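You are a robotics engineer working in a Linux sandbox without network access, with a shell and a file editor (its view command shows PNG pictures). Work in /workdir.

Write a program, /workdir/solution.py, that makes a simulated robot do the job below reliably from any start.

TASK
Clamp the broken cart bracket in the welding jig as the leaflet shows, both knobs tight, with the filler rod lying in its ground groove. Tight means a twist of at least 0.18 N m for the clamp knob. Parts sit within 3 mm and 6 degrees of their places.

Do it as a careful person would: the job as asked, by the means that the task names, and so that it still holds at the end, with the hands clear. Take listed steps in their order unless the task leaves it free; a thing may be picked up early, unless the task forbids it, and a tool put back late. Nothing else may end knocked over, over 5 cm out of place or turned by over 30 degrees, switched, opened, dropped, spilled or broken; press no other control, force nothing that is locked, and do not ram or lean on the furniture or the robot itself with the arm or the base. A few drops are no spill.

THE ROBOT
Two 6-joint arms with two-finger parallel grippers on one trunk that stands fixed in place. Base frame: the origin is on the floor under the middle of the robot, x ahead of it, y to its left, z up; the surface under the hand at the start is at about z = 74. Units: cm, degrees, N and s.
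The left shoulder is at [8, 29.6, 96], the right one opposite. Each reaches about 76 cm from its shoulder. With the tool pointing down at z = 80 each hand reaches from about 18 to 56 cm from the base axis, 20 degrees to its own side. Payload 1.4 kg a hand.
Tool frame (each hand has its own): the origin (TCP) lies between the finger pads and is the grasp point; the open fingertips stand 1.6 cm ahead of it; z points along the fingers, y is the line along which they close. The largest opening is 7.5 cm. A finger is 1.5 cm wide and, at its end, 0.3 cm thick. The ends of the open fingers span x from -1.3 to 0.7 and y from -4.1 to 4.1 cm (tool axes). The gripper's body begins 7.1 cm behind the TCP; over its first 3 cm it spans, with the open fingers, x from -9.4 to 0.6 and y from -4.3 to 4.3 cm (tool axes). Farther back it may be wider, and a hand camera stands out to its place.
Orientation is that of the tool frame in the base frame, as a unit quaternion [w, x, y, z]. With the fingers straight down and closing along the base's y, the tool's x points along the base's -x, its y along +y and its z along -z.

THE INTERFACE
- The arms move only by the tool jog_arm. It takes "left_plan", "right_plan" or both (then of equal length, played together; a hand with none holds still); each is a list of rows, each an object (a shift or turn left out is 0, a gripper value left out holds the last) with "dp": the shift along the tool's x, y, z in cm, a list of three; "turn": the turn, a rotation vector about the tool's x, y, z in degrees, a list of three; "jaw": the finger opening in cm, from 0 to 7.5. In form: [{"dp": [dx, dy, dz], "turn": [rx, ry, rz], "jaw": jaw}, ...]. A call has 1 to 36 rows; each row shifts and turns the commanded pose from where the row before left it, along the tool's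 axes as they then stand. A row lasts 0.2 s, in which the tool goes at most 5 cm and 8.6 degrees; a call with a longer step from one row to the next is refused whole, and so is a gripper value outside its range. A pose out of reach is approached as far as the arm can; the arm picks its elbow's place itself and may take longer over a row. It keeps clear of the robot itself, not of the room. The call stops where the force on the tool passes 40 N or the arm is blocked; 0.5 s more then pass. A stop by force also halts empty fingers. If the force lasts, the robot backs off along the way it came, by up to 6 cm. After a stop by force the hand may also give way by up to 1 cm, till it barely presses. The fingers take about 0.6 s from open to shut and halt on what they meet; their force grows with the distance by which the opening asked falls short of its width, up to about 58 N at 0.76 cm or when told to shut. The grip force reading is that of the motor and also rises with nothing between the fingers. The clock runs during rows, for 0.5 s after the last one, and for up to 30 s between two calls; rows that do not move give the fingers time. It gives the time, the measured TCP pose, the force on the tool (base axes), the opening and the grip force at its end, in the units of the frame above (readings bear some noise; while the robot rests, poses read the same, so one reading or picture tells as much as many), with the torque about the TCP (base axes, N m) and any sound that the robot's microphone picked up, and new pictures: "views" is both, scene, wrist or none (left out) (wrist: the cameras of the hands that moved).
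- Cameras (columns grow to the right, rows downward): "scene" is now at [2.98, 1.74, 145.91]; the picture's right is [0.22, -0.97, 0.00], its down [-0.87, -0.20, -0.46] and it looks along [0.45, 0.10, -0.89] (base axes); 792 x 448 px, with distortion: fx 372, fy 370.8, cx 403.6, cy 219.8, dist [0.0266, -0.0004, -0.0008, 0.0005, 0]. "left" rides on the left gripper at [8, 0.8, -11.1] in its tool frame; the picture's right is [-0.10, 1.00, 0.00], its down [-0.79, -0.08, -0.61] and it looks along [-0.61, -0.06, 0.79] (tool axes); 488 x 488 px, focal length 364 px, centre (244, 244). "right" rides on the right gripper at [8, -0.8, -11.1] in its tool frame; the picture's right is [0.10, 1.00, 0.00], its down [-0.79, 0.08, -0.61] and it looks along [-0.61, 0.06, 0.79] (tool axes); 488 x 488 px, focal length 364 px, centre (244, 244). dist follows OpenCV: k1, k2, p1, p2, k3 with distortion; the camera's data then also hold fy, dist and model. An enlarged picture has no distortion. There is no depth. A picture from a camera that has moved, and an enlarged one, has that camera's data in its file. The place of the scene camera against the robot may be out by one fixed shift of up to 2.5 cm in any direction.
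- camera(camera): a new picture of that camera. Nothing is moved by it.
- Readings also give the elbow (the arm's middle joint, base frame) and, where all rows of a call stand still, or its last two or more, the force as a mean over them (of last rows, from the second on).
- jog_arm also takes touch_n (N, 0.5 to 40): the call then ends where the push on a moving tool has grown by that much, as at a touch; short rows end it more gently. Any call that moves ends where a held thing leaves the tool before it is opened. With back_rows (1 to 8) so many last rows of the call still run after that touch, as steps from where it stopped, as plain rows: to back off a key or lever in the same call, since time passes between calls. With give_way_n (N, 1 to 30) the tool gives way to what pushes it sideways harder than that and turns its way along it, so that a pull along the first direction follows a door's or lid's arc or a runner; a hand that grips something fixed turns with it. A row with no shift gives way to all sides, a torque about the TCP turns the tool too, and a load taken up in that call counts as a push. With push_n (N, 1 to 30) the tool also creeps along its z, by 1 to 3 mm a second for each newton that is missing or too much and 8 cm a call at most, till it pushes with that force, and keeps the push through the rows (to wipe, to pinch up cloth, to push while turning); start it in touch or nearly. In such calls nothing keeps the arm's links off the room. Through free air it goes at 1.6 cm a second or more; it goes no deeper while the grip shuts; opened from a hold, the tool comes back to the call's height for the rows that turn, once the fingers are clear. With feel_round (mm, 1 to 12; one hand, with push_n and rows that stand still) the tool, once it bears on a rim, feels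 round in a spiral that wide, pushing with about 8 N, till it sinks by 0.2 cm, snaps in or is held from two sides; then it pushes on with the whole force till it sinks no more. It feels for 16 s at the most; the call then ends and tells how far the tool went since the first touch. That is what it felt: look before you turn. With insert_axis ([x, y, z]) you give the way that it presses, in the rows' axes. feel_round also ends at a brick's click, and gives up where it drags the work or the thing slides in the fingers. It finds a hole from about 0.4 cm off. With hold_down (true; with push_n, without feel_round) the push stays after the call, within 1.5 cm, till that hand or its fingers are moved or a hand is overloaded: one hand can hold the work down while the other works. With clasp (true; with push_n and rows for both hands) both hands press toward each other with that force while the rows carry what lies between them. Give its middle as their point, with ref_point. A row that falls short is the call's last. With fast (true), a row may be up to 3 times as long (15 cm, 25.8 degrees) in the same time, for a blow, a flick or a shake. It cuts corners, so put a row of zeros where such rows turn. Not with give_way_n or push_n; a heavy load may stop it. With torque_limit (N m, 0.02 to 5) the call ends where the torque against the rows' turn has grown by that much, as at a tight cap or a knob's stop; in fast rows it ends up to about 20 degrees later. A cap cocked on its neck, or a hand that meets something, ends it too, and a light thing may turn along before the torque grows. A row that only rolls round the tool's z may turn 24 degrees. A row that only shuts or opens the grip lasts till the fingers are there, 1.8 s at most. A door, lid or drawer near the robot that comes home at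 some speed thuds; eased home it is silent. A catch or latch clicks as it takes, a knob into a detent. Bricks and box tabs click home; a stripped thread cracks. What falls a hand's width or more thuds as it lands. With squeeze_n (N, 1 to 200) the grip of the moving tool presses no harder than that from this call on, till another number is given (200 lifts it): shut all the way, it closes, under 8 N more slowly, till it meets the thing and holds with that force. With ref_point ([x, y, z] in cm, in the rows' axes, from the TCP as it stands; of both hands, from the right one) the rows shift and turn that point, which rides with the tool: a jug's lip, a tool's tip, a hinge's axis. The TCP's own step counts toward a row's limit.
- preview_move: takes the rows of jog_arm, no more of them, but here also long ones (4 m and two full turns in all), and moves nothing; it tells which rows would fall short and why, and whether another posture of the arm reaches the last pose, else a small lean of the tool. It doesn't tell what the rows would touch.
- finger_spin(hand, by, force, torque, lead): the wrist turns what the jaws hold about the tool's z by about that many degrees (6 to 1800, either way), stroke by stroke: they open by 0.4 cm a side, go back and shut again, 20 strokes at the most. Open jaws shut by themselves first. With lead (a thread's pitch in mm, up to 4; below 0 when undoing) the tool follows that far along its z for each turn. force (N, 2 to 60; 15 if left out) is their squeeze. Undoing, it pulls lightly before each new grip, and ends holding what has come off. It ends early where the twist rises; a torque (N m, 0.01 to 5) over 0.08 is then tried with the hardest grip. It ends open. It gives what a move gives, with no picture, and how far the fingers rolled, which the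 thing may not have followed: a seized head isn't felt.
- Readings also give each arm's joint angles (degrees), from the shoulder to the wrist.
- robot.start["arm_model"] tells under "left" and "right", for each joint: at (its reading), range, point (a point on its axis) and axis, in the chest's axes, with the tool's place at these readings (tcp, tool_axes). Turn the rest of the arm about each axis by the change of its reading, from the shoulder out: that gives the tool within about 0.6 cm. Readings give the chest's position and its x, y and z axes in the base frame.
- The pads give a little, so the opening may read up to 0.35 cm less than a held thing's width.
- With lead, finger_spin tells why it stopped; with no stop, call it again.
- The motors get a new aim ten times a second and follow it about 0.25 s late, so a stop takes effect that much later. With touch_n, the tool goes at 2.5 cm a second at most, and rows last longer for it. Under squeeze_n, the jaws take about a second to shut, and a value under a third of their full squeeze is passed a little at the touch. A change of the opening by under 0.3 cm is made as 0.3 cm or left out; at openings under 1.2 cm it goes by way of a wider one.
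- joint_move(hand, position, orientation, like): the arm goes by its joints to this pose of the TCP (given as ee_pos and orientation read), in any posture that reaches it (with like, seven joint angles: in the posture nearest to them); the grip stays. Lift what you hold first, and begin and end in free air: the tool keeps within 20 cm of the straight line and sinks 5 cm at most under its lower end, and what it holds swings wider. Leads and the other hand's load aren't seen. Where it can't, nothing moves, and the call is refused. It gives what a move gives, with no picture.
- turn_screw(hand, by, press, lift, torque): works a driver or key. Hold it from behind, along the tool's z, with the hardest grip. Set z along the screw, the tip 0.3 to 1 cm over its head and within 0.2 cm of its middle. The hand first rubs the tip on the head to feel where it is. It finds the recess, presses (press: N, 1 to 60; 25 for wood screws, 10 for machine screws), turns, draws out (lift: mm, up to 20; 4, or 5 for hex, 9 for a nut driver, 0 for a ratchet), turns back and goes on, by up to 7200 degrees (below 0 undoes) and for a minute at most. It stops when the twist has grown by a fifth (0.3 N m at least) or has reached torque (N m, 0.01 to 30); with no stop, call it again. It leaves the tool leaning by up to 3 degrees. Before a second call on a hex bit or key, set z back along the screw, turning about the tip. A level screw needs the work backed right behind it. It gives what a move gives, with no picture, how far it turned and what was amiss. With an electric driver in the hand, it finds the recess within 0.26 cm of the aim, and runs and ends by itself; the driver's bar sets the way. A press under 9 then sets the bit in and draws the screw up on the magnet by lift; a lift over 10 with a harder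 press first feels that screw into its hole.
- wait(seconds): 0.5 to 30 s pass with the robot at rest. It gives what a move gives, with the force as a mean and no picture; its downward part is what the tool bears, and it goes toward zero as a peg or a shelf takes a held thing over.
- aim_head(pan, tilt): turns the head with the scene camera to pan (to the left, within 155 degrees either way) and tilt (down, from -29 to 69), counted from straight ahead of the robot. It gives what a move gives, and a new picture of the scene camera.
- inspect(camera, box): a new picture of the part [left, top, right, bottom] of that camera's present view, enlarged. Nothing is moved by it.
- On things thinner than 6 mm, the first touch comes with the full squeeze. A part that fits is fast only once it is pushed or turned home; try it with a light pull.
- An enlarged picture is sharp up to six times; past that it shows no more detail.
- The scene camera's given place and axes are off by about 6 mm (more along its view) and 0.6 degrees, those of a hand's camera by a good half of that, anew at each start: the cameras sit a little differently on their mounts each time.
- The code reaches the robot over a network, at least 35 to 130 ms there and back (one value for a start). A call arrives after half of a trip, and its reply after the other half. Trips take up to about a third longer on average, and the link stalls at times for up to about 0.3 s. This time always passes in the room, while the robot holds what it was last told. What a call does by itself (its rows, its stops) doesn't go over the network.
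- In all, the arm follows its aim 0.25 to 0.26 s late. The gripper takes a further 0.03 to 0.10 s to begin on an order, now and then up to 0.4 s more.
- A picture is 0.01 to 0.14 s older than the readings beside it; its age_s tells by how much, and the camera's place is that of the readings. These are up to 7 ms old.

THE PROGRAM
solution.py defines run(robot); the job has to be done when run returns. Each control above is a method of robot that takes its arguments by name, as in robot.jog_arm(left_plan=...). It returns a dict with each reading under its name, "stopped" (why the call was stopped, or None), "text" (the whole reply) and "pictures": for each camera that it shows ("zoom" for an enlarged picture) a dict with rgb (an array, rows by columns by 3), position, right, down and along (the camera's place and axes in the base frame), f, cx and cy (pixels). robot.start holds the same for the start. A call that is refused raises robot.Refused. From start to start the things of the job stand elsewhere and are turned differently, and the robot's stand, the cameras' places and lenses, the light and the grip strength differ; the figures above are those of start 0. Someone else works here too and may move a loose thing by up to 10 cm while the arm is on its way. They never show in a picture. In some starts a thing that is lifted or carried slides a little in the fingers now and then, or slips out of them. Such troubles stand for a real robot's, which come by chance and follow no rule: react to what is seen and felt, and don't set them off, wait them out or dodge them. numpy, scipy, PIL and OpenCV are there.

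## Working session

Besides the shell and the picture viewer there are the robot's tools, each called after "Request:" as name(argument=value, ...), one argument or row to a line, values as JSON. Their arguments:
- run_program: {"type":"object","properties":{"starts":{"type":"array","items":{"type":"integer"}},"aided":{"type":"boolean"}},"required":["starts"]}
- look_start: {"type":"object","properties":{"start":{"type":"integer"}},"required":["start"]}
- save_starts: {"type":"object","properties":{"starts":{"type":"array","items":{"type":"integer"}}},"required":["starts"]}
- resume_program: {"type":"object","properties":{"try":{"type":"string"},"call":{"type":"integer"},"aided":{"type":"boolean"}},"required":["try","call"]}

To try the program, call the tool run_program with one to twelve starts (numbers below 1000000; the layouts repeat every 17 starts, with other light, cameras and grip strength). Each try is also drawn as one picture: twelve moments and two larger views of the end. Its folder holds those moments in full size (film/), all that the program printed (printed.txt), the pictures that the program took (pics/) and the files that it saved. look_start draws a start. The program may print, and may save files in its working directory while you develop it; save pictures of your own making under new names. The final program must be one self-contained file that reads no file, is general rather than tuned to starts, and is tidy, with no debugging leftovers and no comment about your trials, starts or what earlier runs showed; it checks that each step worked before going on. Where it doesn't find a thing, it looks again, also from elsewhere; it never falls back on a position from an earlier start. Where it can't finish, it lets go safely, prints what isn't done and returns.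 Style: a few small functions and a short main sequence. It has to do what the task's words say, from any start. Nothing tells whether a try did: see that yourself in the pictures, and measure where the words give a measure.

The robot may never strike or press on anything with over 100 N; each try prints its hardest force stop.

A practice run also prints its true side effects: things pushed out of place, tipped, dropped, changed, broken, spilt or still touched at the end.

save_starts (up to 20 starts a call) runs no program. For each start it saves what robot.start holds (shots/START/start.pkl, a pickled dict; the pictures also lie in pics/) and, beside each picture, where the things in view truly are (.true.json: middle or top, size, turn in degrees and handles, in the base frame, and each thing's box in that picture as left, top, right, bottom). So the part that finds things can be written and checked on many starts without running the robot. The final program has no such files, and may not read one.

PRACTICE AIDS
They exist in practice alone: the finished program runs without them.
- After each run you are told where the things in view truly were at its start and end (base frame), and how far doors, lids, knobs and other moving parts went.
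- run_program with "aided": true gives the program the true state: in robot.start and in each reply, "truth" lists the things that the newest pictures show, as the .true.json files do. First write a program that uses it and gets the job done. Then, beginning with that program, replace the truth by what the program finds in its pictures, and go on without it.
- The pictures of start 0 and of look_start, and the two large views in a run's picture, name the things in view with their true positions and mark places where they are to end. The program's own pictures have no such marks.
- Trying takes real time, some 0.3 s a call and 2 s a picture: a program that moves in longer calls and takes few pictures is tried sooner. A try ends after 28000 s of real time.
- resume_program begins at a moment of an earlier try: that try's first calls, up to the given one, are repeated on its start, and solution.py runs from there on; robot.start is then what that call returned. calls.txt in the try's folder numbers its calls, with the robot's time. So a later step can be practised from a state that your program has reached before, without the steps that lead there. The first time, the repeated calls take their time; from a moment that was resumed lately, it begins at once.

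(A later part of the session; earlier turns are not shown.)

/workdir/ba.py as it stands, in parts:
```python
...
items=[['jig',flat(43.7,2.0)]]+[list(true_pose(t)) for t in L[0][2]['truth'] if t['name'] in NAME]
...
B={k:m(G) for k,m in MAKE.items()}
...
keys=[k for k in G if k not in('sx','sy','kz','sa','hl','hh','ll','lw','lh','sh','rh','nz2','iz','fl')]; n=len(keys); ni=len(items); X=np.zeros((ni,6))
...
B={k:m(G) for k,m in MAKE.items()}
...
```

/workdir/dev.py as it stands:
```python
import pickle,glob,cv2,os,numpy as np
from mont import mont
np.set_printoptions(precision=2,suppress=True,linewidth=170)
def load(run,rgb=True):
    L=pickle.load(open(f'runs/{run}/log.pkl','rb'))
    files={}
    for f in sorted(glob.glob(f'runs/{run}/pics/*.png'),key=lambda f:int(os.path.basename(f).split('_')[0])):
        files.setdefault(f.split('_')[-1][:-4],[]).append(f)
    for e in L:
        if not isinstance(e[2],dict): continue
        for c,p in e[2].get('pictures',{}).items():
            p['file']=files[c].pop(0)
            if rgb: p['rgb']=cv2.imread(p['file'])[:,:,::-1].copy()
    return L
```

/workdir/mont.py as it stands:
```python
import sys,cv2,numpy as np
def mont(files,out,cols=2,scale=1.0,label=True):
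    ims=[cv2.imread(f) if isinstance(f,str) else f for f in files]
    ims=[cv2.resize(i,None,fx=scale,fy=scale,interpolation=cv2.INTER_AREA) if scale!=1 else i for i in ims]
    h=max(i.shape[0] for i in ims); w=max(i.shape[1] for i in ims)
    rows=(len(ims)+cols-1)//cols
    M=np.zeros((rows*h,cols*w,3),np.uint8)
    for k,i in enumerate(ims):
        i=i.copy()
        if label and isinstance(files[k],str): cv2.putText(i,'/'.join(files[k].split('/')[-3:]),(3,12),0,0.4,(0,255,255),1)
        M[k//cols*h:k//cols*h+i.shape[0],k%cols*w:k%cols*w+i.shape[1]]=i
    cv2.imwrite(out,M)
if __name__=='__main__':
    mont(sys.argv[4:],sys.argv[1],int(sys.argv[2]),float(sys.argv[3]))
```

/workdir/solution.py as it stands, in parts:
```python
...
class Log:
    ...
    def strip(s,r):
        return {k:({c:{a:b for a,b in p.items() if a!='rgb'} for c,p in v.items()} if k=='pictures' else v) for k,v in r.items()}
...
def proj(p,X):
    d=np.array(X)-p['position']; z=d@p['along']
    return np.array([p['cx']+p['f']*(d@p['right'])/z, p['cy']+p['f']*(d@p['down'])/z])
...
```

View /workdir/start0/pics/000_scene.png

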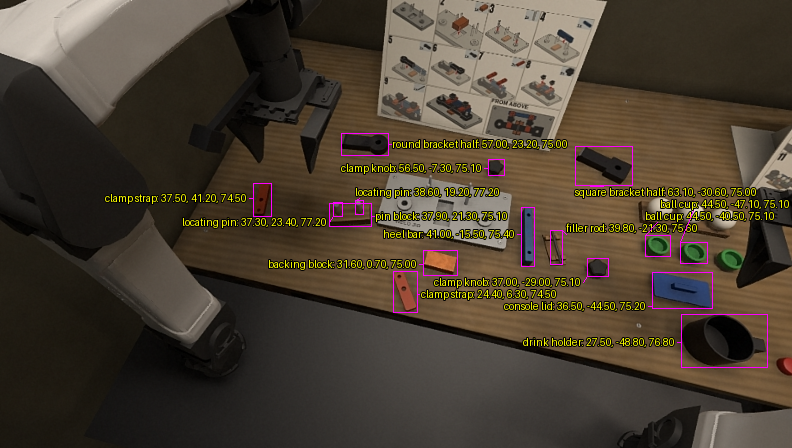

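```bash
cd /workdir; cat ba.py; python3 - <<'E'
import pickle,numpy as np
d=pickle.load(open('ba.pkl','rb'))
print(type(d), [type(x) for x in d] if isinstance(d,(list,tuple)) else d.keys())
for x in d:
    if isinstance(x,dict) and 'px' in x: print({k:round(float(v),3) for k,v in x.items()})
E
ls runs/007_start1 runs/007_start1/pics; cat shots/0/pics/*scene*.true.json | head -c 3000
```

```text
from dev import *
for f in('src/kin0.py','src/vis0.py','geo.py'): exec(open(f).read())
MOUNT={h:twist(np.r_[np.radians(x[:3]),x[3:]],nominal(h)[:3,3])@nominal(h) for h,x in dict(left=[-0.35,0.13,0.16,-0.03,-0.18,-0.25],right=[-0.23,0.06,0.25,0.18,0.01,-0.35]).items()}
L=load('006_start0')
items=[['jig',flat(43.7,2.0)]]+[list(true_pose(t)) for t in L[0][2]['truth'] if t['name'] in NAME]
V=[]
for i,(n,k,r) in enumerate(L):
    if 'left_width' in r: last=r
    for c,p in r.get('pictures',{}).items():
        cam=k.get('camera',c)
        if c=='scene' or i==0: continue
        v=View(p); v.cam=cam; v.i=i; v.r=last; v.T0=v.T.copy()
        if cam!='scene': v.T=read_pose(last,cam)@MOUNT[cam]
        V.append(v)
import json
for f in ['runs/002_start0/pics/003_zoom']+[f'runs/003_start0/pics/{i:03d}_zoom' for i in range(9,19)]:
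    v=View({**json.load(open(f+'.json')),'rgb':cv2.imread(f+'.png')[:,:,::-1]}); v.cam='scene'; v.i=f; v.T0=v.T.copy(); V.append(v)
B={k:m(G) for k,m in MAKE.items()}
def occ(v): return [] if v.cam=='scene' else hand(v.T@inv(MOUNT[v.cam]),v.r[v.cam+'_width'])
def seen(v):
    o=occ(v); out=[]
    for j,(k,T) in enumerate(items):
        near=[(B[k2],T2,0) for j2,(k2,T2) in enumerate(items) if j2!=j and np.linalg.norm(T2[:3,3]-T[:3,3])<(25 if 'jig' in(k,k2) else 9)]
        if not ((v.pixel(apply(T,B[k].samples[::20,:3]))-v.size/2).__abs__()<v.size/2).all(1).any(): continue
        e=outline(v,B[k],T,o+near)
        if len(e[0]): out.append((j,e))
    return out
for v in V:
    best=None; T0=v.T.copy()
    for roll in ([0] if v.cam=='scene' else np.arange(-6,7,2)):
        v.T=T0@pose(R=rot([0,0,roll])); e=[x for j,x in seen(v)]
        uv,nr,ln=[np.concatenate([x[i] for x in e])[::3] for i in(2,3,5)]
        s,d=best_shift(v,uv,nr,np.minimum(ln,4),int(45*v.f/364) if v.cam!='scene' else 40)
        if best is None or s>best[0]: best=(s,d,v.T.copy())
    v.T=best[2]; swing(v,best[1])
keys=[k for k in G if k not in('sx','sy','kz','sa','hl','hh','ll','lw','lh','sh','rh','nz2','iz','fl')]; n=len(keys); ni=len(items); X=np.zeros((ni,6))
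for it,reach in enumerate([12,12,8,8,6,6,5,4,4,3,3,3,2,2,2]):
    B={k:m(G) for k,m in MAKE.items()}
    if it in(0,6,10):
        FAST=True; D={k:np.array([(m({**G,q:G[q]+1e-6}).samples[:,:3]-B[k].samples[:,:3])/1e-6 for q in keys]) for k,m in MAKE.items()}; FAST=False
    else:
        for k,m in MAKE.items():
            if D[k].shape[1]!=len(B[k].samples): FAST=True; D[k]=np.array([(m({**G,q:G[q]+1e-6}).samples[:,:3]-B[k].samples[:,:3])/1e-6 for q in keys]); FAST=False
    N=n+6*ni+6*len(V); H=np.zeros((N,N)); g=np.zeros(N); offs=[]
    for vi,v in enumerate(V):
        v.offs=[]
        for j,(idx,P,uv,nr,rate,ln) in seen(v):
            k,T=items[j]
            rr=reach*(1.5 if v.f>1000 else 1)
            off,con=edge_offsets(v,uv,nr,rr); W=weights(off,con,ln,rr/2); v.offs+=list(off[con>10])
            J=np.c_[(D[k][:,idx]*(rate@T[:3,:3])).sum(2).T,np.cross(P-T[:3,3],rate),rate,-np.cross(P-v.T[:3,3],rate),-rate]
            ix=np.r_[:n,n+6*j:n+6*j+6,n+6*ni+6*vi:n+6*ni+6*vi+6]
            H[np.ix_(ix,ix)]+=J.T@(J*W[:,None]); g[ix]+=J.T@(W*off)
        ix=n+6*ni+6*vi+np.arange(6); H[ix,ix]+=[1/0.05**2]*3+[1/0.5**2 if v.cam!='scene' else 1e3]*3
    for j,(k,T) in enumerate(items):
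        pw=np.array([1e9,1e9,1,1e2,1e2,1e6 if k!='rod' else 100]) if k!='jig' else np.array([1e9,1e9,1e9,1,1,1e6]); ix=n+6*j+np.arange(6); H[ix,ix]+=pw+(1e5 if it<3 else 0); g[ix]-=pw*X[j]
    H[:n,:n]+=np.eye(n)*(1e7 if it<3 else 30)
    d=np.linalg.solve(H,g)
    for k,x in zip(keys,d): G[k]+=x
    for j in range(ni): x=d[n+6*j:n+6*j+6]; X[j]+=x; items[j][1]=twist(x,items[j][1][:3,3])@items[j][1]
    for vi,v in enumerate(V): v.T=twist(d[n+6*ni+6*vi:][:6],v.T[:3,3])@v.T
B={k:m(G) for k,m in MAKE.items()}
print({k:round(float(x),3) for k,x in G.items()})
for j,(k,T) in enumerate(items): print(k,T[:3,3],np.degrees(X[j,2]).round(1),X[j,3:])
print([round(float(np.median(np.abs(v.offs))),2) for v in V])
pickle.dump((G,items,[(v.cam,v.i,v.T,getattr(v,'r',None) and {k:x for k,x in v.r.items() if k!='pictures'},v.T0) for v in V],MOUNT),open('ba.pkl','wb'))
os.makedirs('v/ba',exist_ok=True)
for i,v in enumerate(V): cv2.imwrite(f'v/ba/{i}.png',draw(v,[(B[k],T) for k,T in items],2 if v.cam!='scene' else 1,occ(v)))
print(len(V))
<class 'tuple'> [<class 'dict'>, <class 'list'>, <class 'list'>, <class 'dict'>]
{'px': 6.7, 'py': 13.621, 'pr': 0.603, 'pz': 1.649, 'sx': 5.45, 'sy': 12.4, 'bx': -1.152, 'by': 8.596, 'br': 1.525, 'bz': 2.343, 'bh': 0.644, 'tx': 2.067, 'ty': 4.243, 'tr': 0.387, 'tz': 6.226, 'dx': 4.701, 'dr': 0.29, 'dz': 6.034, 'kx0': -4.303, 'kx1': 1.92, 'ky': 1.697, 'kz': 0.5, 'hl': 6.0, 'hw': 0.793, 'hh': 2.8, 'hy': 4.238, 'hr': 0.351, 'll': 3.0, 'lw': 1.6, 'lh': 2.0, 's0': -4.261, 's1': 3.536, 'sw': 1.08, 'sr': 0.385, 'sh': 1.0, 'sa': 0.0, 'sar': 0.472, 'sb': 2.65, 'sbr': 0.369, 'rr': 2.248, 'rl': 8.575, 'rw': 1.467, 'rh': 2.0, 'rho': 0.639, 'rb': 0.391, 'rbz': 0.846, 'qa': 2.034, 'qb': 2.418, 'qw': 2.412, 'qr': 0.431, 'nr': 1.614, 'na': 0.176, 'nz0': 0.347, 'nz1': 2.254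, 'nz2': 2.3, 'nc': 1.015, 'ns': 1.237, 'n2': 0.004, 'ir': 0.593, 'ic': 0.008, 'iz': 5.4, 'fr': 0.256, 'fl': 3.5}
runs/007_start1:
calls.txt
film
film.png
log.pkl
pics
printed.txt
solution.py

runs/007_start1/pics:
000_left.json
000_left.png
000_right.json
000_right.png
000_scene.json
000_scene.png
002_scene.json
002_scene.png
003_zoom.json
003_zoom.png
004_zoom.json
004_zoom.png
005_zoom.json
005_zoom.png
006_zoom.json
006_zoom.png
007_zoom.json
007_zoom.png
008_zoom.json
008_zoom.png
009_zoom.json
009_zoom.png
{"time_s": 0.0, "things": [{"name": "backing block", "centre": [31.6, 0.7, 75.0], "size": [3.2, 6.0, 2.0], "yaw": 177.0, "tilt": 0, "foot_top_z": [74.0, 76.0], "box": [423, 250, 457, 275]}, {"name": "heel bar", "centre": [41.0, -15.5, 75.4], "size": [12.0, 1.6, 2.8], "yaw": -175.0, "tilt": 0, "foot_top_z": [74.0, 76.8], "box": [521, 207, 534, 266]}, {"name": "locating pin", "centre": [37.3, 23.4, 77.2], "size": [1.2, 1.2, 5.4], "yaw": -73.0, "tilt": 0, "foot_top_z": [74.5, 79.9], "box": [333, 202, 342, 216]}, {"name": "locating pin", "centre": [38.6, 19.2, 77.2], "size": [1.2, 1.2, 5.4], "yaw": -73.0, "tilt": 0, "foot_top_z": [74.5, 79.9], "box": [355, 200, 363, 214]}, {"name": "round bracket half", "centre": [57.0, 23.2, 75.0], "size": [10.8, 4.6, 2.0], "yaw": 96.0, "tilt": 0, "foot_top_z": [74.0, 76.0], "box": [341, 133, 388, 155]}, {"name": "square bracket half", "centre": [63.1, -30.6, 75.0], "size": [10.9, 4.8, 2.0], "yaw": -112.0, "tilt": 0, "foot_top_z": [74.0, 76.0], "box": [575, 146, 632, 185]}, {"name": "clamp strap", "centre": [37.5, 41.2, 74.5], "size": [2.2, 7.7, 1.0], "yaw": 102.0, "tilt": 0, "foot_top_z": [74.0, 75.0], "box": [253, 183, 271, 216]}, {"name": "clamp strap", "centre": [24.4, 6.3, 74.5], "size": [2.2, 7.7, 1.0], "yaw": -57.0, "tilt": 0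, "foot_top_z": [74.0, 75.0], "box": [393, 271, 417, 312]}, {"name": "filler rod", "centre": [39.8, -21.3, 75.6], "size": [0.5, 7.0, 0.5], "yaw": -73.0, "tilt": 0, "foot_top_z": [75.4, 75.9], "box": [550, 230, 562, 264]}, {"name": "clamp knob", "centre": [37.0, -29.0, 75.1], "size": [3.4, 3.5, 2.3], "yaw": 79.0, "tilt": 0, "foot_top_z": [74.0, 76.3], "box": [587, 258, 608, 276]}, {"name": "clamp knob", "centre": [56.5, -7.3, 75.1], "size": [3.4, 3.5, 2.3], "yaw": -80.0, "tilt": 0, "foot_top_z": [74.0, 76.3], "box": [488, 159, 504, 175]}, {"name": "drink holder", "centre": [27.5, -48.8, 76.8], "size": [9.1, 7.6, 5.6], "yaw": -90.0, "tilt": 0, "foot_top_z": [74.0, 79.6], "box": [681, 314, 767, 367]}, {"name": "console lid", "centre": [36.5, -44.5, 75.2], "size": [9.8, 5.0, 2.4], "yaw": -90.0, "tilt": 0, "foot_top_z": [74.0, 76.4], "box": [652, 272, 712, 308]}, {"name": "ball cup", "centre": [44.5, -40.5, 75.1], "size": [4.0, 4.0, 2.2], "yaw": -90.0, "tilt": 0, "foot_top_z": [74.0, 76.2], "box": [645, 235, 670, 256]}, {"name": "ball cup", "centre": [44.5, -47.1, 75.1], "size": [4.0, 4.0, 2.2], "yaw": -90.0, "tilt": 0, "foot_top_z": [74.0, 76.2], "box": [680, 242, 707, 263]}, {"name": "pin block", "centre": [37.9, 21.3, 75.1], "size": [8.4, 4.0, 2.3], "yaw": -73.0, "tilt": 0, "foot_top_z": [74.0, 76.3], "box": [329, 203, 371, 226]}]}
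```

```bash
cd /workdir; python3 mont.py v/a.png 2 1 runs/007_start{1,2,3,5,6,8,9,10}/pics/002_scene.png; ls runs/003_start0/pics runs/002_start0/pics
```

```text
runs/002_start0/pics:
000_left.json
000_left.png
000_right.json
000_right.png
000_scene.json
000_scene.png
001_scene.json
001_scene.png
002_scene.json
002_scene.png
003_zoom.json
003_zoom.png
004_scene.json
004_scene.png
005_zoom.json
005_zoom.png
006_zoom.json
006_zoom.png
007_zoom.json
007_zoom.png
008_zoom.json
008_zoom.png
009_zoom.json
009_zoom.png

runs/003_start0/pics:
000_left.json
000_left.png
000_right.json
000_right.png
000_scene.json
000_scene.png
001_scene.json
001_scene.png
002_zoom.json
002_zoom.png
003_zoom.json
003_zoom.png
004_zoom.json
004_zoom.png
005_zoom.json
005_zoom.png
006_zoom.json
006_zoom.png
007_zoom.json
007_zoom.png
008_scene.json
008_scene.png
009_zoom.json
009_zoom.png
010_zoom.json
010_zoom.png
011_zoom.json
011_zoom.png
012_zoom.json
012_zoom.png
013_zoom.json
013_zoom.png
014_zoom.json
014_zoom.png
015_zoom.json
015_zoom.png
016_zoom.json
016_zoom.png
017_zoom.json
017_zoom.png
018_zoom.json
018_zoom.png
```

View /workdir/v/a.png

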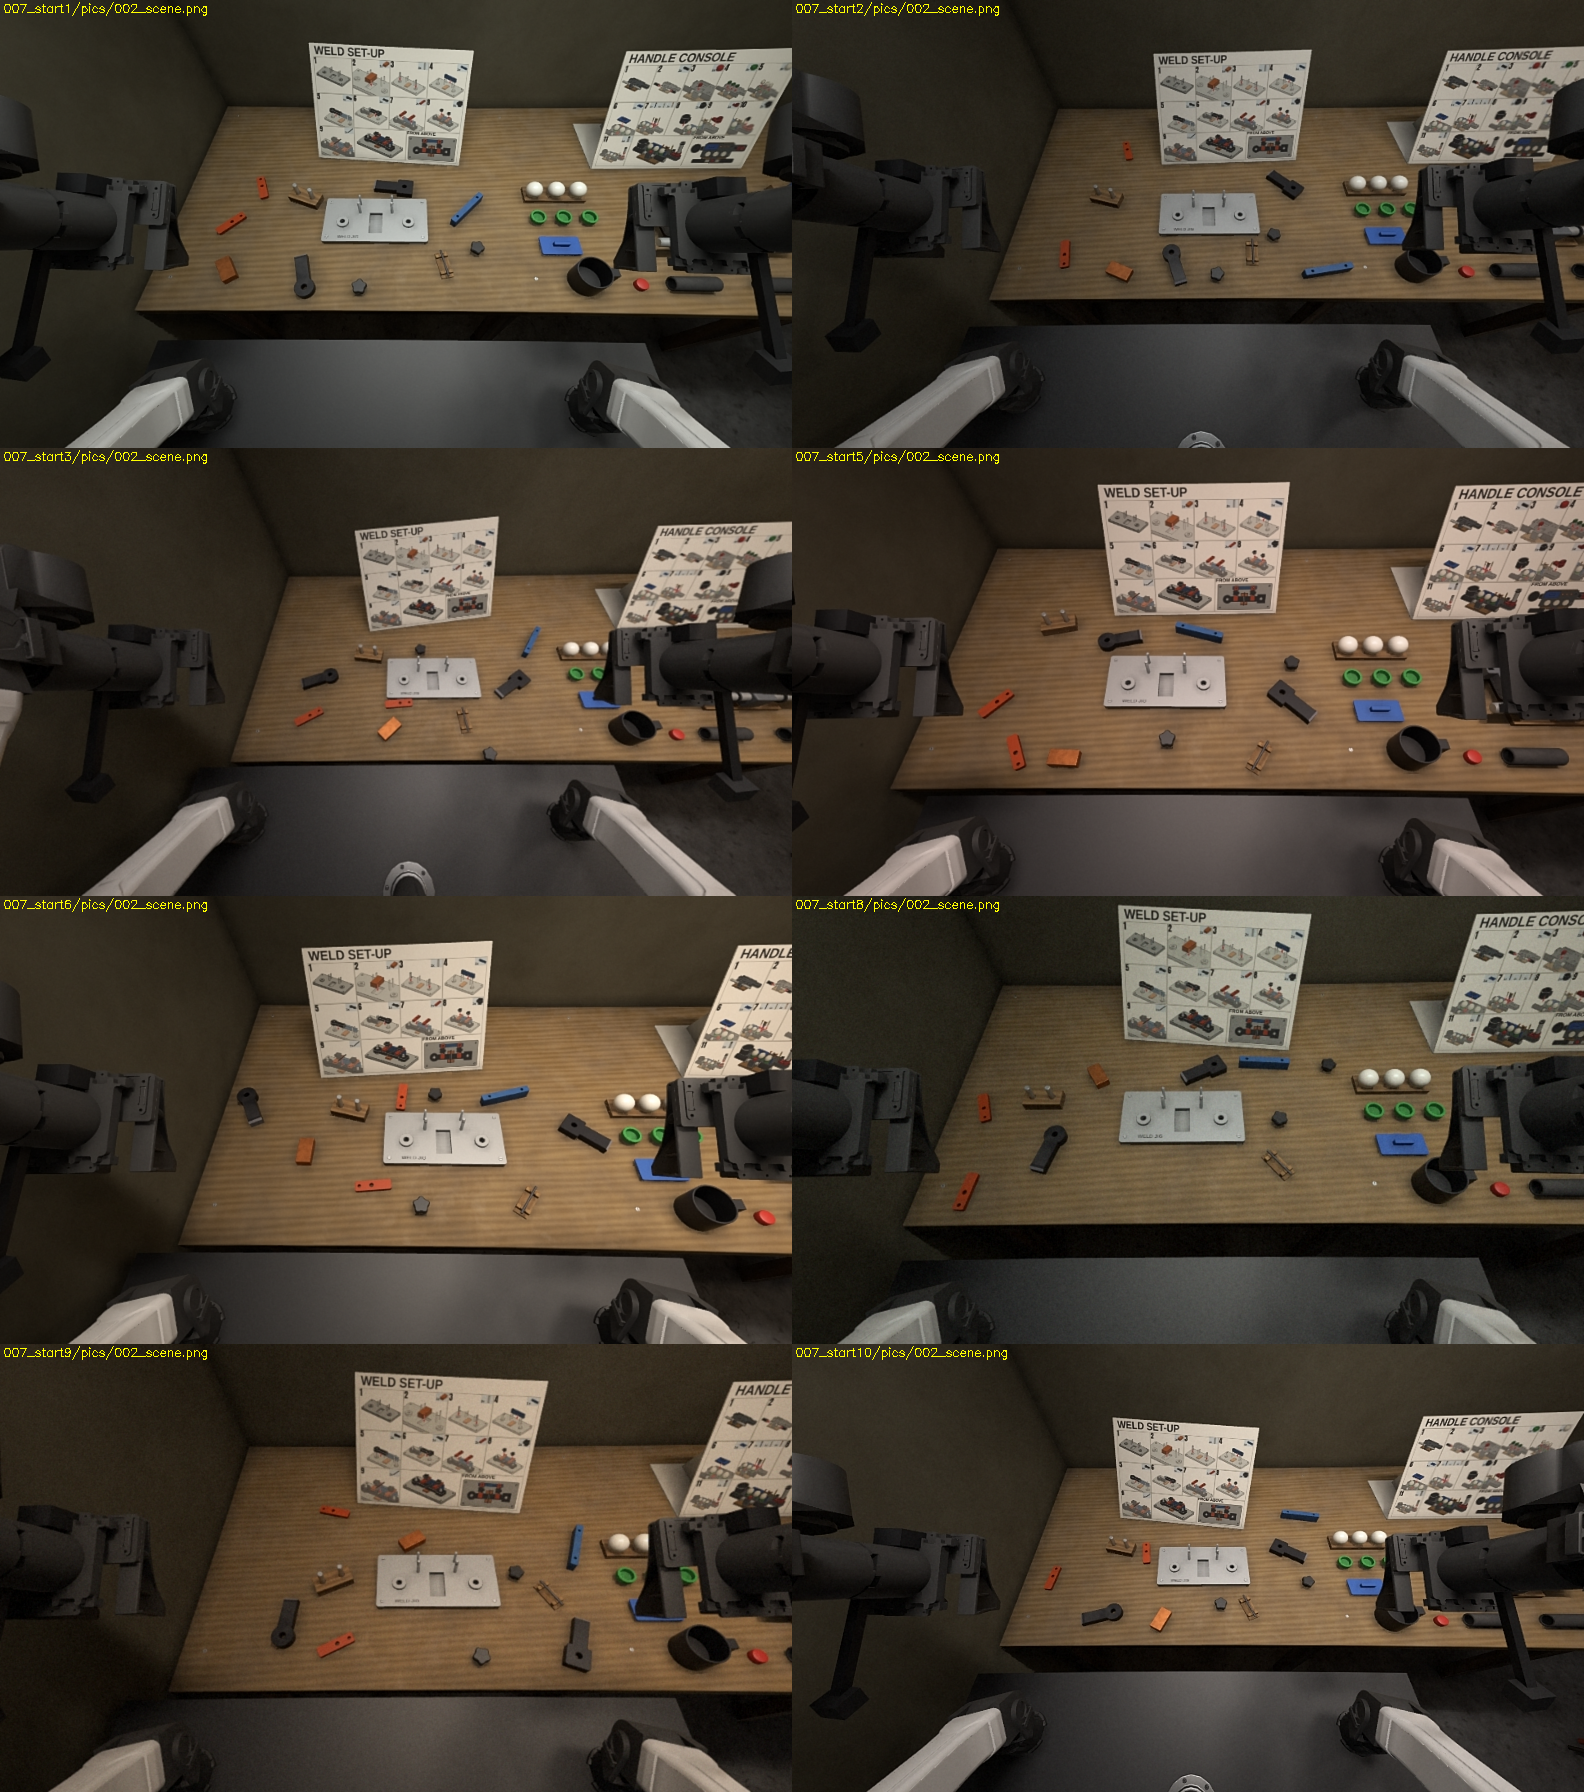

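```bash
cd /workdir; mkdir -p old; mv src/kin0.py src/vis0.py geo.py ba.py ba.pkl old/
cat > src/a_math.py <<'E'
"""Sets up the broken cart bracket in the welding jig, in the order that the leaflet shows.

Lengths are in cm and angles in degrees. A pose is a 4 x 4 matrix; a motion is six numbers, a
rotation vector and a shift. Everything is measured by fitting edge models of the parts to pictures.
"""
import itertools

import cv2
import numpy as np
from scipy import ndimage
from scipy.spatial import ConvexHull
from scipy.spatial.transform import Rotation

TABLE = 74.0
SIDE = {"left": 1.0, "right": -1.0}
UP = np.array([0.0, 0.0, 1.0])
DOWN = np.diag([-1.0, 1.0, -1.0])


class Trouble(Exception):
    """A step that did not work."""


# ---------------------------------------------------------------- poses

def rot(vector):
    return cv2.Rodrigues(np.radians(np.asarray(vector, float)))[0]


def rotvec(R):
    return Rotation.from_matrix(R).as_rotvec(degrees=True)


def pose(place=(0, 0, 0), R=None):
    T = np.eye(4)
    T[:3, 3] = place
    if R is not None:
        T[:3, :3] = R
    return T


def flat(x=0.0, y=0.0, z=0.0, yaw=0.0):
    return pose((x, y, z), rot(yaw * UP))


def inv(T):
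    return pose(-T[:3, :3].T @ T[:3, 3], T[:3, :3].T)


def apply(T, points):
    return points @ T[:3, :3].T + T[:3, 3]


def moved(T, motion):
    return pose(T[:3, 3] + motion[3:], rot(motion[:3]) @ T[:3, :3])


def motion_between(A, B):
    return np.r_[rotvec(B[:3, :3] @ A[:3, :3].T), B[:3, 3] - A[:3, 3]]


def raised(T, height):
    return pose(height * UP) @ T


def heading(T):
    return np.degrees(np.arctan2(T[1, 0], T[0, 0]))


def norm(vectors):
    return np.linalg.norm(vectors, axis=-1)


def unit(vectors):
    return vectors / np.maximum(norm(vectors), 1e-9)[..., None]


def spread(turn, shift):
    """The covariance of a motion with these standard deviations."""
    return np.diag(np.r_[np.ones(3) * turn, np.ones(3) * shift] ** 2)


def tool(place, yaw=0.0, tilt=0.0, lean=0.0):
    """A tool pose: pointing down, leant sideways, tilted away from its camera, then turned."""
    return pose(place, rot([0, 0, yaw]) @ rot([0, -tilt, 0]) @ rot([lean, 0, 0]) @ DOWN)


def tool_numbers(T):
    """The place, yaw, tilt and lean of a tool pose."""
    angles = Rotation.from_matrix(T[:3, :3] @ DOWN).as_euler("ZYX", degrees=True)
    return np.r_[T[:3, 3], angles * [1, -1, 1]]
E
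cat > src/b_shapes.py <<'E'
# ---------------------------------------------------------------- shapes

def circle(radius, x=0.0, y=0.0, angles=np.arange(0, 360, 15.0)):
    return np.c_[x + radius * np.cos(np.radians(angles)), y + radius * np.sin(np.radians(angles))]


def oblong(x0, x1, y0, y1, corner=0.0):
    middles = [(x1 - corner, y1 - corner), (x0 + corner, y1 - corner),
               (x0 + corner, y0 + corner), (x1 - corner, y0 + corner)]
    arc = np.linspace(0, 90, 5 if corner else 1)
    return np.vstack([circle(corner, x, y, arc + 90 * i) for i, (x, y) in enumerate(middles)])


def level(outline, z):
    return np.c_[outline, np.full(len(outline), z)]


class Shape:
    """Points along the edges of a thing, and the convex solids that it is made of.

    A row of `edges` holds a place, the edge's direction, the normals of its two faces, whether it
    is a sharp crease, and the length that it stands for. A solid is its corners and its planes.
    """

    def __init__(self, edges=np.zeros((0, 14)), solids=()):
        self.edges, self.solids = edges, list(solids)

    def __add__(self, other):
        return Shape(np.vstack([self.edges, other.edges]), self.solids + other.solids)

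    def at(self, T):
        edges = self.edges.copy()
        edges[:, :12] = (edges[:, :12].reshape(-1, 3) @ T[:3, :3].T).reshape(-1, 12)
        edges[:, :3] += T[:3, 3]
        back = inv(T)
        return Shape(edges, [(apply(T, corners), planes @ back) for corners, planes in self.solids])

    def hides(self, points, eye, margin):
        """Which points lie behind the shape, grown by the margin, as seen from the eye."""
        hidden = np.zeros(len(points), bool)
        sight = unit(points - eye)
        for corners, planes in self.solids:
            middle = corners.mean(0)
            miss = (middle - eye) @ (middle - eye) - (sight @ (middle - eye)) ** 2
            near = np.flatnonzero(~hidden & (miss < (norm(corners - middle).max() + 0.3) ** 2))
            outside = points[near] @ planes[:, :3].T + planes[:, 3] - margin
            rate = (eye - points[near]) @ planes[:, :3].T + 1e-9
            crossing = -outside / rate
            hidden[near] = np.where(rate < 0, crossing, 0).max(1) < np.where(rate > 0, crossing, 1).min(1)
        return hidden


def edge(a, b, face, other_face, crease=True, spacing=0.15):
    length = norm(b - a)
    count = int(length / spacing) + 1
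    places = a + np.outer((np.arange(count) + 0.5) / count, b - a)
    return np.c_[places, np.tile(np.r_[unit(b - a), face, other_face, crease, length / count], (count, 1))]


def skin(*rings, foot=True):
    """The edges of a surface through closed rings, from the lowest to the highest."""
    bands = [unit(np.cross(np.roll(a, -1, 0) - a, b - a)) for a, b in zip(rings, rings[1:])]
    count = len(rings[0])
    faces = [np.tile(-UP, (count, 1)), *bands, np.tile(UP, (count, 1))]
    rows = []
    for (k, ring), i in itertools.product(enumerate(rings), range(count)):
        face, above, beside = faces[k][i], faces[k + 1][i], faces[k][i - 1]
        if k or foot:
            rows.append(edge(ring[i], ring[(i + 1) % count], face, above, face @ above < 0.8))
        if k:
            rows.append(edge(rings[k - 1][i], ring[i], face, beside, face @ beside < 0.7))
    return Shape(np.vstack(rows))


def solid(*rings):
    corners = np.vstack(rings)
    return Shape(solids=[(corners, np.unique(ConvexHull(corners).equations.round(4), axis=0))])


def convex(*rings, foot=True):
    return skin(*rings, foot=foot) + solid(*rings)


def prism(outline, bottom, top, foot=True):
    return convex(level(outline, bottom), level(outline, top), foot=foot)


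def rim(outline, z):
    """The edge of a hole in a level face."""
    ring = level(outline, z)
    return Shape(np.vstack([edge(a, b, UP, UP) for a, b in zip(ring, np.roll(ring, -1, 0))]))
E
python3 - <<'E'
from dev import *
import pickle
G,items,V,M=pickle.load(open('old/ba.pkl','rb'))
print(len(V))
E
python3 mont.py v/a.png 3 0.65 runs/003_start0/pics/0{09,10,11,12,13,14,15,16,17,18}_zoom.png runs/002_start0/pics/003_zoom.png
```

```text
78
```

View /workdir/v/a.png

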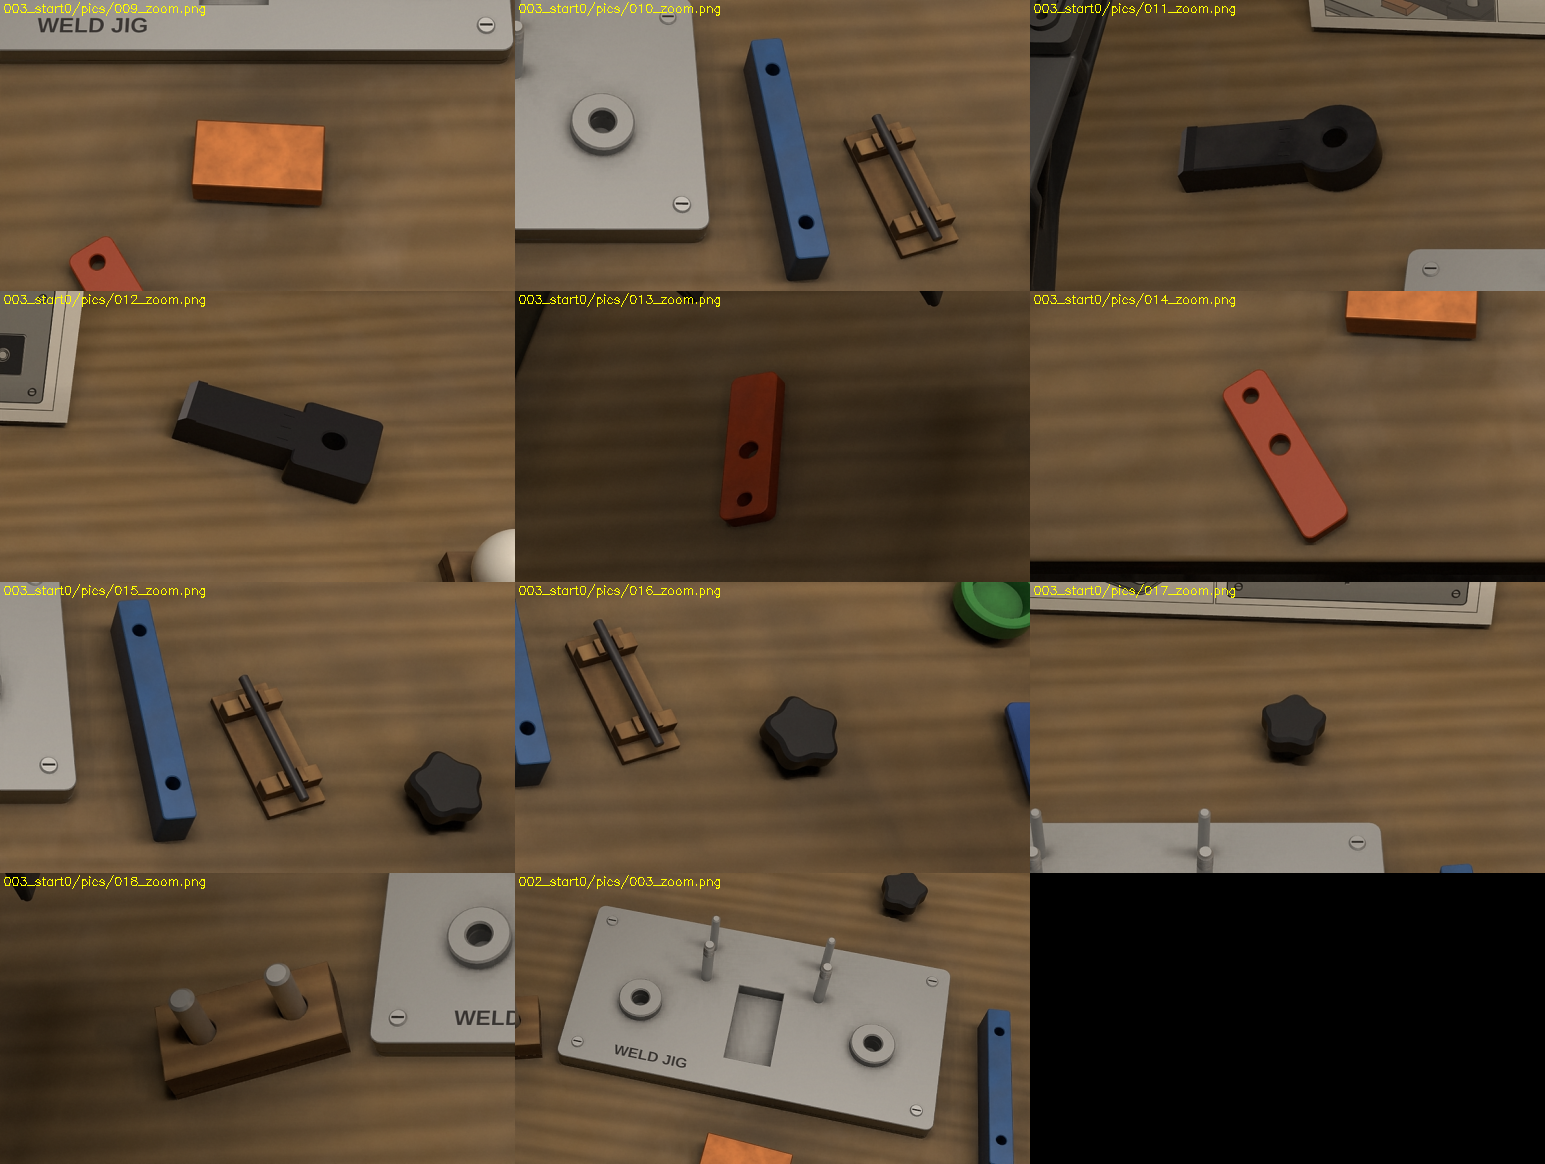

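```bash
cd /workdir
cat > src/c_parts.py <<'E'
# ---------------------------------------------------------------- the jig and its parts

PLATE, BOSS = 1.65, 2.34                      # heights of the jig's plate and of its bosses
PIN_X, PIN_Y = -1.15, 8.6
STUD_X, DOWEL_X, POST_Y = 2.07, 4.7, 4.245
STUD_TOP, DOWEL_TOP = 6.23, 6.1


def post(radius, tip_radius, taper, x, y, bottom, top):
    return convex(level(circle(radius, x, y), bottom), level(circle(radius, x, y), top - taper),
                  level(circle(tip_radius, x, y), top), foot=False)


def jig_shape():
    shape = prism(oblong(-6.7, 6.7, -13.62, 13.62, 0.6), 0, PLATE) + rim(oblong(-4.3, 1.95, -1.7, 1.7), PLATE)
    for s in (1, -1):
        shape += prism(circle(1.525, PIN_X, s * PIN_Y), PLATE, BOSS, foot=False)
        shape += rim(circle(0.66, PIN_X, s * PIN_Y), BOSS)
        shape += post(0.39, 0.3, 0.1, STUD_X, s * POST_Y, PLATE, STUD_TOP)
        shape += post(0.3, 0.17, 0.4, DOWEL_X, s * POST_Y, PLATE, DOWEL_TOP)
    return shape


def half_shape(head):
    """Half of the bracket: a head around the origin, and a bevelled shank along -y."""
    def rings(outline):
        return [level(np.vstack([outline, [-1.47, -length], [1.47, -length]]), z)
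                for length, z in ((8.55, 0), (8.55, 1.585), (8.13, 2))]

    return (skin(*rings(head)) + rim(circle(0.66), 2) + solid(level(head, 0), level(head, 2))
            + solid(*rings([[1.47, 0], [-1.47, 0]])))


def knob_shape():
    angles = np.arange(0, 360, 9.0)
    star = circle(1, angles=angles) * (1.637 + 0.193 * np.cos(np.radians(5 * angles)))[:, None]
    shape = skin(level(star, 1.15), level(star, 2.07), level(0.872 * star, 2.3)) + prism(circle(0.88), 0, 1.15)
    for k in range(5):
        lobe = np.vstack([star[np.arange(8 * k - 4, 8 * k + 5)], [0, 0]])
        shape += solid(level(lobe, 1.15), level(lobe, 2.07), level(0.872 * lobe, 2.3))
    return shape


def rest_shape():
    shape = prism(oblong(-3.4, 3.4, -1.5, 1.5), 0, 0.3)
    for x in (-2.4, 2.4):
        shape += prism(oblong(x - 0.4, x + 0.4, -1.5, 1.5), 0.3, 1.4, foot=False)
    return shape


def finger_shape(s):
    rings = [level(oblong(-0.706 - 0.728 * (1.644 - z), front, *sorted([s * 0.03, s * (0.03 + thick)])), z)
             for z, front, thick in ((-5, 0.6, 2.35), (-1.127, 0.614, 0.714), (1.644, 0.554, 0.265))]
    shape = skin(*rings, foot=False) + solid(*rings[:2]) + solid(*rings[1:])
    shape.edges[:, 12] = 0
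    return shape


SQUARE = oblong(-2.41, 2.41, -2.03, 2.42, 0.43)
SHAPES = {
    "jig": jig_shape(),
    "block": prism(oblong(-3, 3, -1.6, 1.6), 0, 2),
    "pin": convex(*[level(circle(r), z) for r, z in ((0.45, 0), (0.6, 0.15), (0.6, 5.25), (0.45, 5.4))]),
    "heel": prism(oblong(-0.79, 0.79, -6, 6, 0.2), 0, 2.8)
            + rim(circle(0.36, 0, POST_Y), 2.8) + rim(circle(0.36, 0, -POST_Y), 2.8),
    "round": half_shape(circle(2.25, angles=np.linspace(-49.2, 229.2, 32))),
    "square": half_shape(np.vstack([[1.47, -2.03], SQUARE[15:], SQUARE[:15], [-1.47, -2.03]])),
    "strap": prism(oblong(-4.24, 3.52, -1.08, 1.08, 0.385), 0, 1)
             + rim(circle(0.47), 1) + rim(circle(0.37, DOWEL_X - STUD_X), 1),
    "knob": knob_shape(),
    "rod": prism(circle(0.25), -3.5, 3.5).at(pose((0, 0, 0.25), rot([0, 90, 0]))),
    "pin block": prism(oblong(-2, 2, -4.2, 4.2), 0, 2.3),
    "rod rest": rest_shape(),
}
FINGERS = {s: finger_shape(s) for s in (1, -1)}
PALM = (solid(level(oblong(-5.6, 0.6, -4.3, 4.3), -5), level(oblong(-9.4, 0.6, -4.3, 4.3), -7.1),
              level(oblong(-9.4, 0.6, -5, 5), -12))
        + solid(level(circle(3.6, -4.4), -12), level(circle(3.6, -4.4), -20)))
CAMERA_BOX = solid(level(oblong(1, 10.5, -2.8, 2.8), -13.5), level(oblong(6, 10.5, -2.8, 2.8), -9))


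def fingers(opening):
    return FINGERS[1].at(pose((0, opening / 2, 0))) + FINGERS[-1].at(pose((0, -opening / 2, 0)))
E
cat > src/d_vision.py <<'E'
# ---------------------------------------------------------------- pictures

class View:
    """A picture, the pose of its camera, and the shape of what is known to stand in the way."""

    def __init__(self, picture, camera=None):
        self.image = cv2.GaussianBlur(picture["rgb"].astype(np.float32), (0, 0), 0.7)
        self.image *= 150 / max(np.percentile(self.image, 95), 30)
        self.size = np.array(self.image.shape[1::-1])
        self.focal, self.centre = picture["f"], np.array([picture["cx"], picture["cy"]]) - 0.5
        self.camera = camera_pose(picture) if camera is None else camera
        self.screen = Shape()
        self.maps = None

    def pixels(self, points):
        ahead = apply(inv(self.camera), points)
        return self.centre + self.focal * ahead[..., :2] / np.maximum(ahead[..., 2:], 1e-3)

    def colours(self, pixels):
        pixels = pixels.astype(np.float32)
        return cv2.remap(self.image, pixels[..., 0], pixels[..., 1], cv2.INTER_LINEAR, borderMode=cv2.BORDER_REPLICATE)

    def inside(self, pixels, border=3):
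        return ((pixels > border) & (pixels < self.size - 1 - border)).all(-1)

    def scale(self, point):
        """Pixels to the cm at this point."""
        return self.focal / norm(point - self.camera[:3, 3])

    def visible(self, shape, others=Shape()):
        """The rows of the shape's edges that show in the picture."""
        edges, eye = shape.edges, self.camera[:3, 3]
        sight = eye - edges[:, :3]
        first, second = (sight * edges[:, 6:9]).sum(1) > 0, (sight * edges[:, 9:12]).sum(1) > 0
        edges = edges[((first ^ second) | (first & (edges[:, 12] > 0))) & self.inside(self.pixels(edges[:, :3]))]
        for screen, margin in ((shape, -0.03), (others, -0.03), (self.screen, 0.1)):
            edges = edges[~screen.hides(edges[:, :3], eye, margin)]
        return edges

    def trace(self, edges, T=np.eye(4)):
        """The places, pixels, picture normals and weights of edge rows at pose T."""
        points = apply(T, edges[:, :3])
        pixels = self.pixels(points)
        along = 100 * (self.pixels(points + 0.01 * edges[:, 3:6] @ T[:3, :3].T) - pixels)
        return points, pixels, unit(along) @ [[0, 1], [-1, 0]], np.minimum(norm(along) * edges[:, 13] / 3, 1)

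    def find_edges(self, pixels, normals, reach):
        """How many pixels along each normal the picture's edge lies, and how clear it is (0 to 1)."""
        steps = np.arange(-int(reach) - 3, int(reach) + 4)
        lines = pixels[:, None] + steps[:, None] * normals[:, None]
        sideways = (normals @ [[0, -1], [1, 0]])[:, None]
        profile = sum(self.colours(lines + s * sideways) for s in (-1.5, 0, 1.5)) / 3
        slope = norm(profile[:, 2:] - profile[:, :-2]) / np.sqrt(3)
        before, here, after = slope[:, :-2], slope[:, 1:-1], slope[:, 2:]
        peaks = np.where((here >= before) & (here > after), here, 0)
        best = np.arange(len(pixels)), (peaks * np.exp(-1.4 * (steps[2:-2] / reach) ** 2)).argmax(1)
        between = (after - before)[best] / np.maximum(2 * (2 * here - before - after)[best], 1e-3)
        return steps[2:-2][best[1]] + np.clip(between, -0.5, 0.5), peaks[best] ** 2 / (peaks[best] ** 2 + 64)

    def edge_maps(self):
        """How much each pixel looks like an edge, for eight directions."""
        if self.maps is None:
            image = cv2.GaussianBlur(self.image, (0, 0), 0.8)
            dx, dy = cv2.Sobel(image, -1, 1, 0) / 4, cv2.Sobel(image, -1, 0, 1) / 4
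            slopes = [norm(dx * c + dy * s) for c, s in circle(1, angles=np.arange(8) * 22.5).astype(np.float32)]
            clear = [np.maximum(slopes[k] - slopes[k - 4], 0) ** 2 for k in range(8)]
            self.maps = [cv2.GaussianBlur(m / (m + 150), (0, 0), 1.5) for m in clear]
        return self.maps

    def best_shift(self, edges, reach):
        """The shift in pixels that lays the most of these edge rows on edges of the picture, and its score."""
        _, pixels, normals, weights = self.trace(edges[::1 + len(edges) // 250])
        maps = [np.pad(m, reach, constant_values=0.1) for m in self.edge_maps()]
        directions = np.round(np.arctan2(normals[:, 1], normals[:, 0]) * 8 / np.pi).astype(int) % 8
        total = np.zeros((2 * reach + 1,) * 2, np.float32)
        for (u, v), direction, weight in zip(pixels.round().astype(int), directions, weights.astype(np.float32)):
            total += weight * maps[direction][v:v + 2 * reach + 1, u:u + 2 * reach + 1]
        _, score, _, place = cv2.minMaxLoc(total)
        return np.array(place) - reach, score / (weights.sum() + 1)


def camera_pose(picture):
    axes = np.array([picture["right"], picture["down"], picture["along"]]).T
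    return pose(picture["position"], Rotation.from_matrix(axes).as_matrix())


def fit(shape, start, views, covariance, reach=0.4, others=Shape()):
    """Lay the shape's edges on those of the pictures, beginning at a pose that is known that well.

    Gives the pose, the share of the edges that agree, and the information that the pictures hold.
    """
    T, prior = start, np.linalg.inv(covariance)
    for step, narrowing in enumerate((1, 1, 0.7, 0.5, 0.35, 0.25, 0.15, 0.1, 0.1)):
        if step in (0, 3):
            seen = [Shape(view.visible(shape.at(T), others)).at(inv(T)).edges for view in views]
        information, pull, agreeing, total = np.zeros((6, 6)), prior @ motion_between(T, start), 0, 5
        for view, edges in zip(views, seen):
            if len(edges):
                points, pixels, normals, weights = view.trace(edges, T)
                span = max(2.5, reach * narrowing * view.scale(points.mean(0)))
                offsets, clear = view.find_edges(pixels, normals, span)
                rates = 100 * ((view.pixels(points[:, None] + 0.01 * np.eye(3)) - pixels[:, None]) * normals[:, None]).sum(2)
                slopes = np.c_[np.radians(np.cross(points - T[:3, 3], rates)), rates]
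                trust = weights * clear / (1 + (2 * offsets / span) ** 2) ** 2
                information += slopes.T @ (slopes * trust[:, None])
                pull += slopes.T @ (trust * offsets)
                agreeing, total = agreeing + weights @ (clear * (abs(offsets) < 1.5)), total + weights.sum()
        T = moved(T, np.linalg.solve(information + prior, pull))
    return T, agreeing / total, information
E
cat > build.py <<'E'
import glob,sys
parts=[open(f).read().strip('\n') for f in sorted(glob.glob('src/[a-y]_*.py'))]
extra=[open(f).read() for f in sys.argv[1:]]
open('solution.py','w').write('\n\n\n'.join(parts+extra).rstrip('\n')+'\n')
E
cat > dev.py <<'E'
import pickle,glob,cv2,os,json,time,numpy as np
from mont import mont
np.set_printoptions(precision=2,suppress=True,linewidth=170)
for _f in sorted(glob.glob('/workdir/src/[a-y]_*.py')): exec(compile(open(_f).read(),_f,'exec'))
def load(run,rgb=True):
    L=pickle.load(open(f'runs/{run}/log.pkl','rb'))
    files={}
    for f in sorted(glob.glob(f'runs/{run}/pics/*.png'),key=lambda f:int(os.path.basename(f).split('_')[0])):
        files.setdefault(f.split('_')[-1][:-4],[]).append(f)
    for e in L:
        if not isinstance(e[2],dict): continue
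        for c,p in e[2].get('pictures',{}).items():
            p['file']=files[c].pop(0)
            if rgb: p['rgb']=cv2.imread(p['file'])[:,:,::-1].copy()
    return L
def picfile(f): return {**json.load(open(f+'.json')),'rgb':cv2.imread(f+'.png')[:,:,::-1]}
NAME={'backing block':'block','heel bar':'heel','locating pin':'pin','round bracket half':'round','square bracket half':'square','clamp strap':'strap','filler rod':'rod','clamp knob':'knob','pin block':'pin block','rod rest':'rod rest'}
def true_pose(t):
    k=NAME[t['name']]; T=flat(*t['centre'][:2],t['foot_top_z'][0],t['yaw']+90+{'square':180,'knob':-18}.get(k,0))
    return k,T@pose({'round':[0,3.14,0],'square':[0,3.06,0],'strap':[0.36,0,0]}.get(k,[0,0,0]))
def draw(view,shapes,scale=2,others=None,crop=None):
    im=cv2.resize(np.clip(view.image[:,:,::-1]*1.3,0,255).astype(np.uint8),None,fx=scale,fy=scale,interpolation=cv2.INTER_CUBIC)
    for i,s in enumerate(shapes):
        o=sum([x for x in shapes if x is not s],others or Shape())
        uv=view.pixels(view.visible(s,o)[:,:3])
        for p in (uv+0.5)*scale-0.5: cv2.circle(im,tuple((p*16).round().astype(int).tolist()),8,[(0,255,0),(0,255,255),(255,0,255),(255,255,0)][i%4],-1,cv2.LINE_AA,4)
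    if crop is not None:
        c=(view.pixels(np.array(crop[0]))*scale).astype(int); r=int(crop[1]*view.scale(crop[0])*scale)
        im=cv2.getRectSubPix(im,(2*r,2*r),tuple(map(float,c)))
    return im
E
cat > t1.py <<'E'
from dev import *
tr=json.load(open(glob.glob('shots/0/pics/*scene*.true.json')[0]))['things']
items=[true_pose(t) for t in tr if t['name'] in NAME]
items.append(('rod rest',raised([T for k,T in items if k=='rod'][0],-1.4)))
items.append(('jig',flat(43.7,2,74)))
ims=[]
for f,kinds in [('runs/002_start0/pics/003_zoom',['jig']),('runs/003_start0/pics/015_zoom',['rod rest','rod','heel','knob']),('runs/003_start0/pics/012_zoom',['square']),('runs/003_start0/pics/018_zoom',['pin block','pin'])]:
    v=View(picfile(f)); S=[]
    for k,T in items:
        if k in kinds and v.inside(v.pixels(T[:3,3])):
            t=time.time()
            sh=SHAPES[k]
            if k=='rod rest': sh=sh+SHAPES['rod'].at(flat(z=1.4))
            T2,s,I=fit(sh,T,[v],spread([.01,.01,3],[.5,.5,.01]),0.9); print(k,motion_between(T,T2),s,time.time()-t); S.append(SHAPES[k].at(T2))
    ims.append(draw(v,S,1))
    if 'rod' in kinds: cv2.imwrite('v/b.png',draw(v,S,4,crop=([39.8,-21.3,75],5)))
mont(ims,'v/a.png',2,1)
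E
python3 t1.py
```

```text
jig [ 0.   -0.01 -0.01 -0.56 -0.17  0.04] 0.7559128710968886 0.06835675239562988
heel [ 0.   -0.   -0.01 -0.55 -0.36  0.  ] 0.7428823575389747 0.023668289184570312
rod [ 0.    0.    0.03  0.14 -0.27  0.  ] 0.5689692151969947 0.012359142303466797
knob [-0.   -0.    0.16 -0.52 -0.76  0.  ] 0.6425393193960076 0.01706719398498535
rod rest [-0.    0.   -0.03 -0.41 -0.43  0.  ] 0.5338872841916305 0.028727054595947266
square [ 0.   -0.   -0.02 -0.02 -0.8   0.01] 0.6806151555070376 0.026539087295532227
pin [-0.   -0.    1.09 -0.59  0.28  0.  ] 0.554727269446541 0.015218496322631836
pin [-0.   -0.   -0.75 -0.57  0.21  0.  ] 0.6144745064692222 0.013640403747558594
pin block [-0.   -0.    0.22 -0.57  0.13  0.  ] 0.6175346412753787 0.022143840789794922
```

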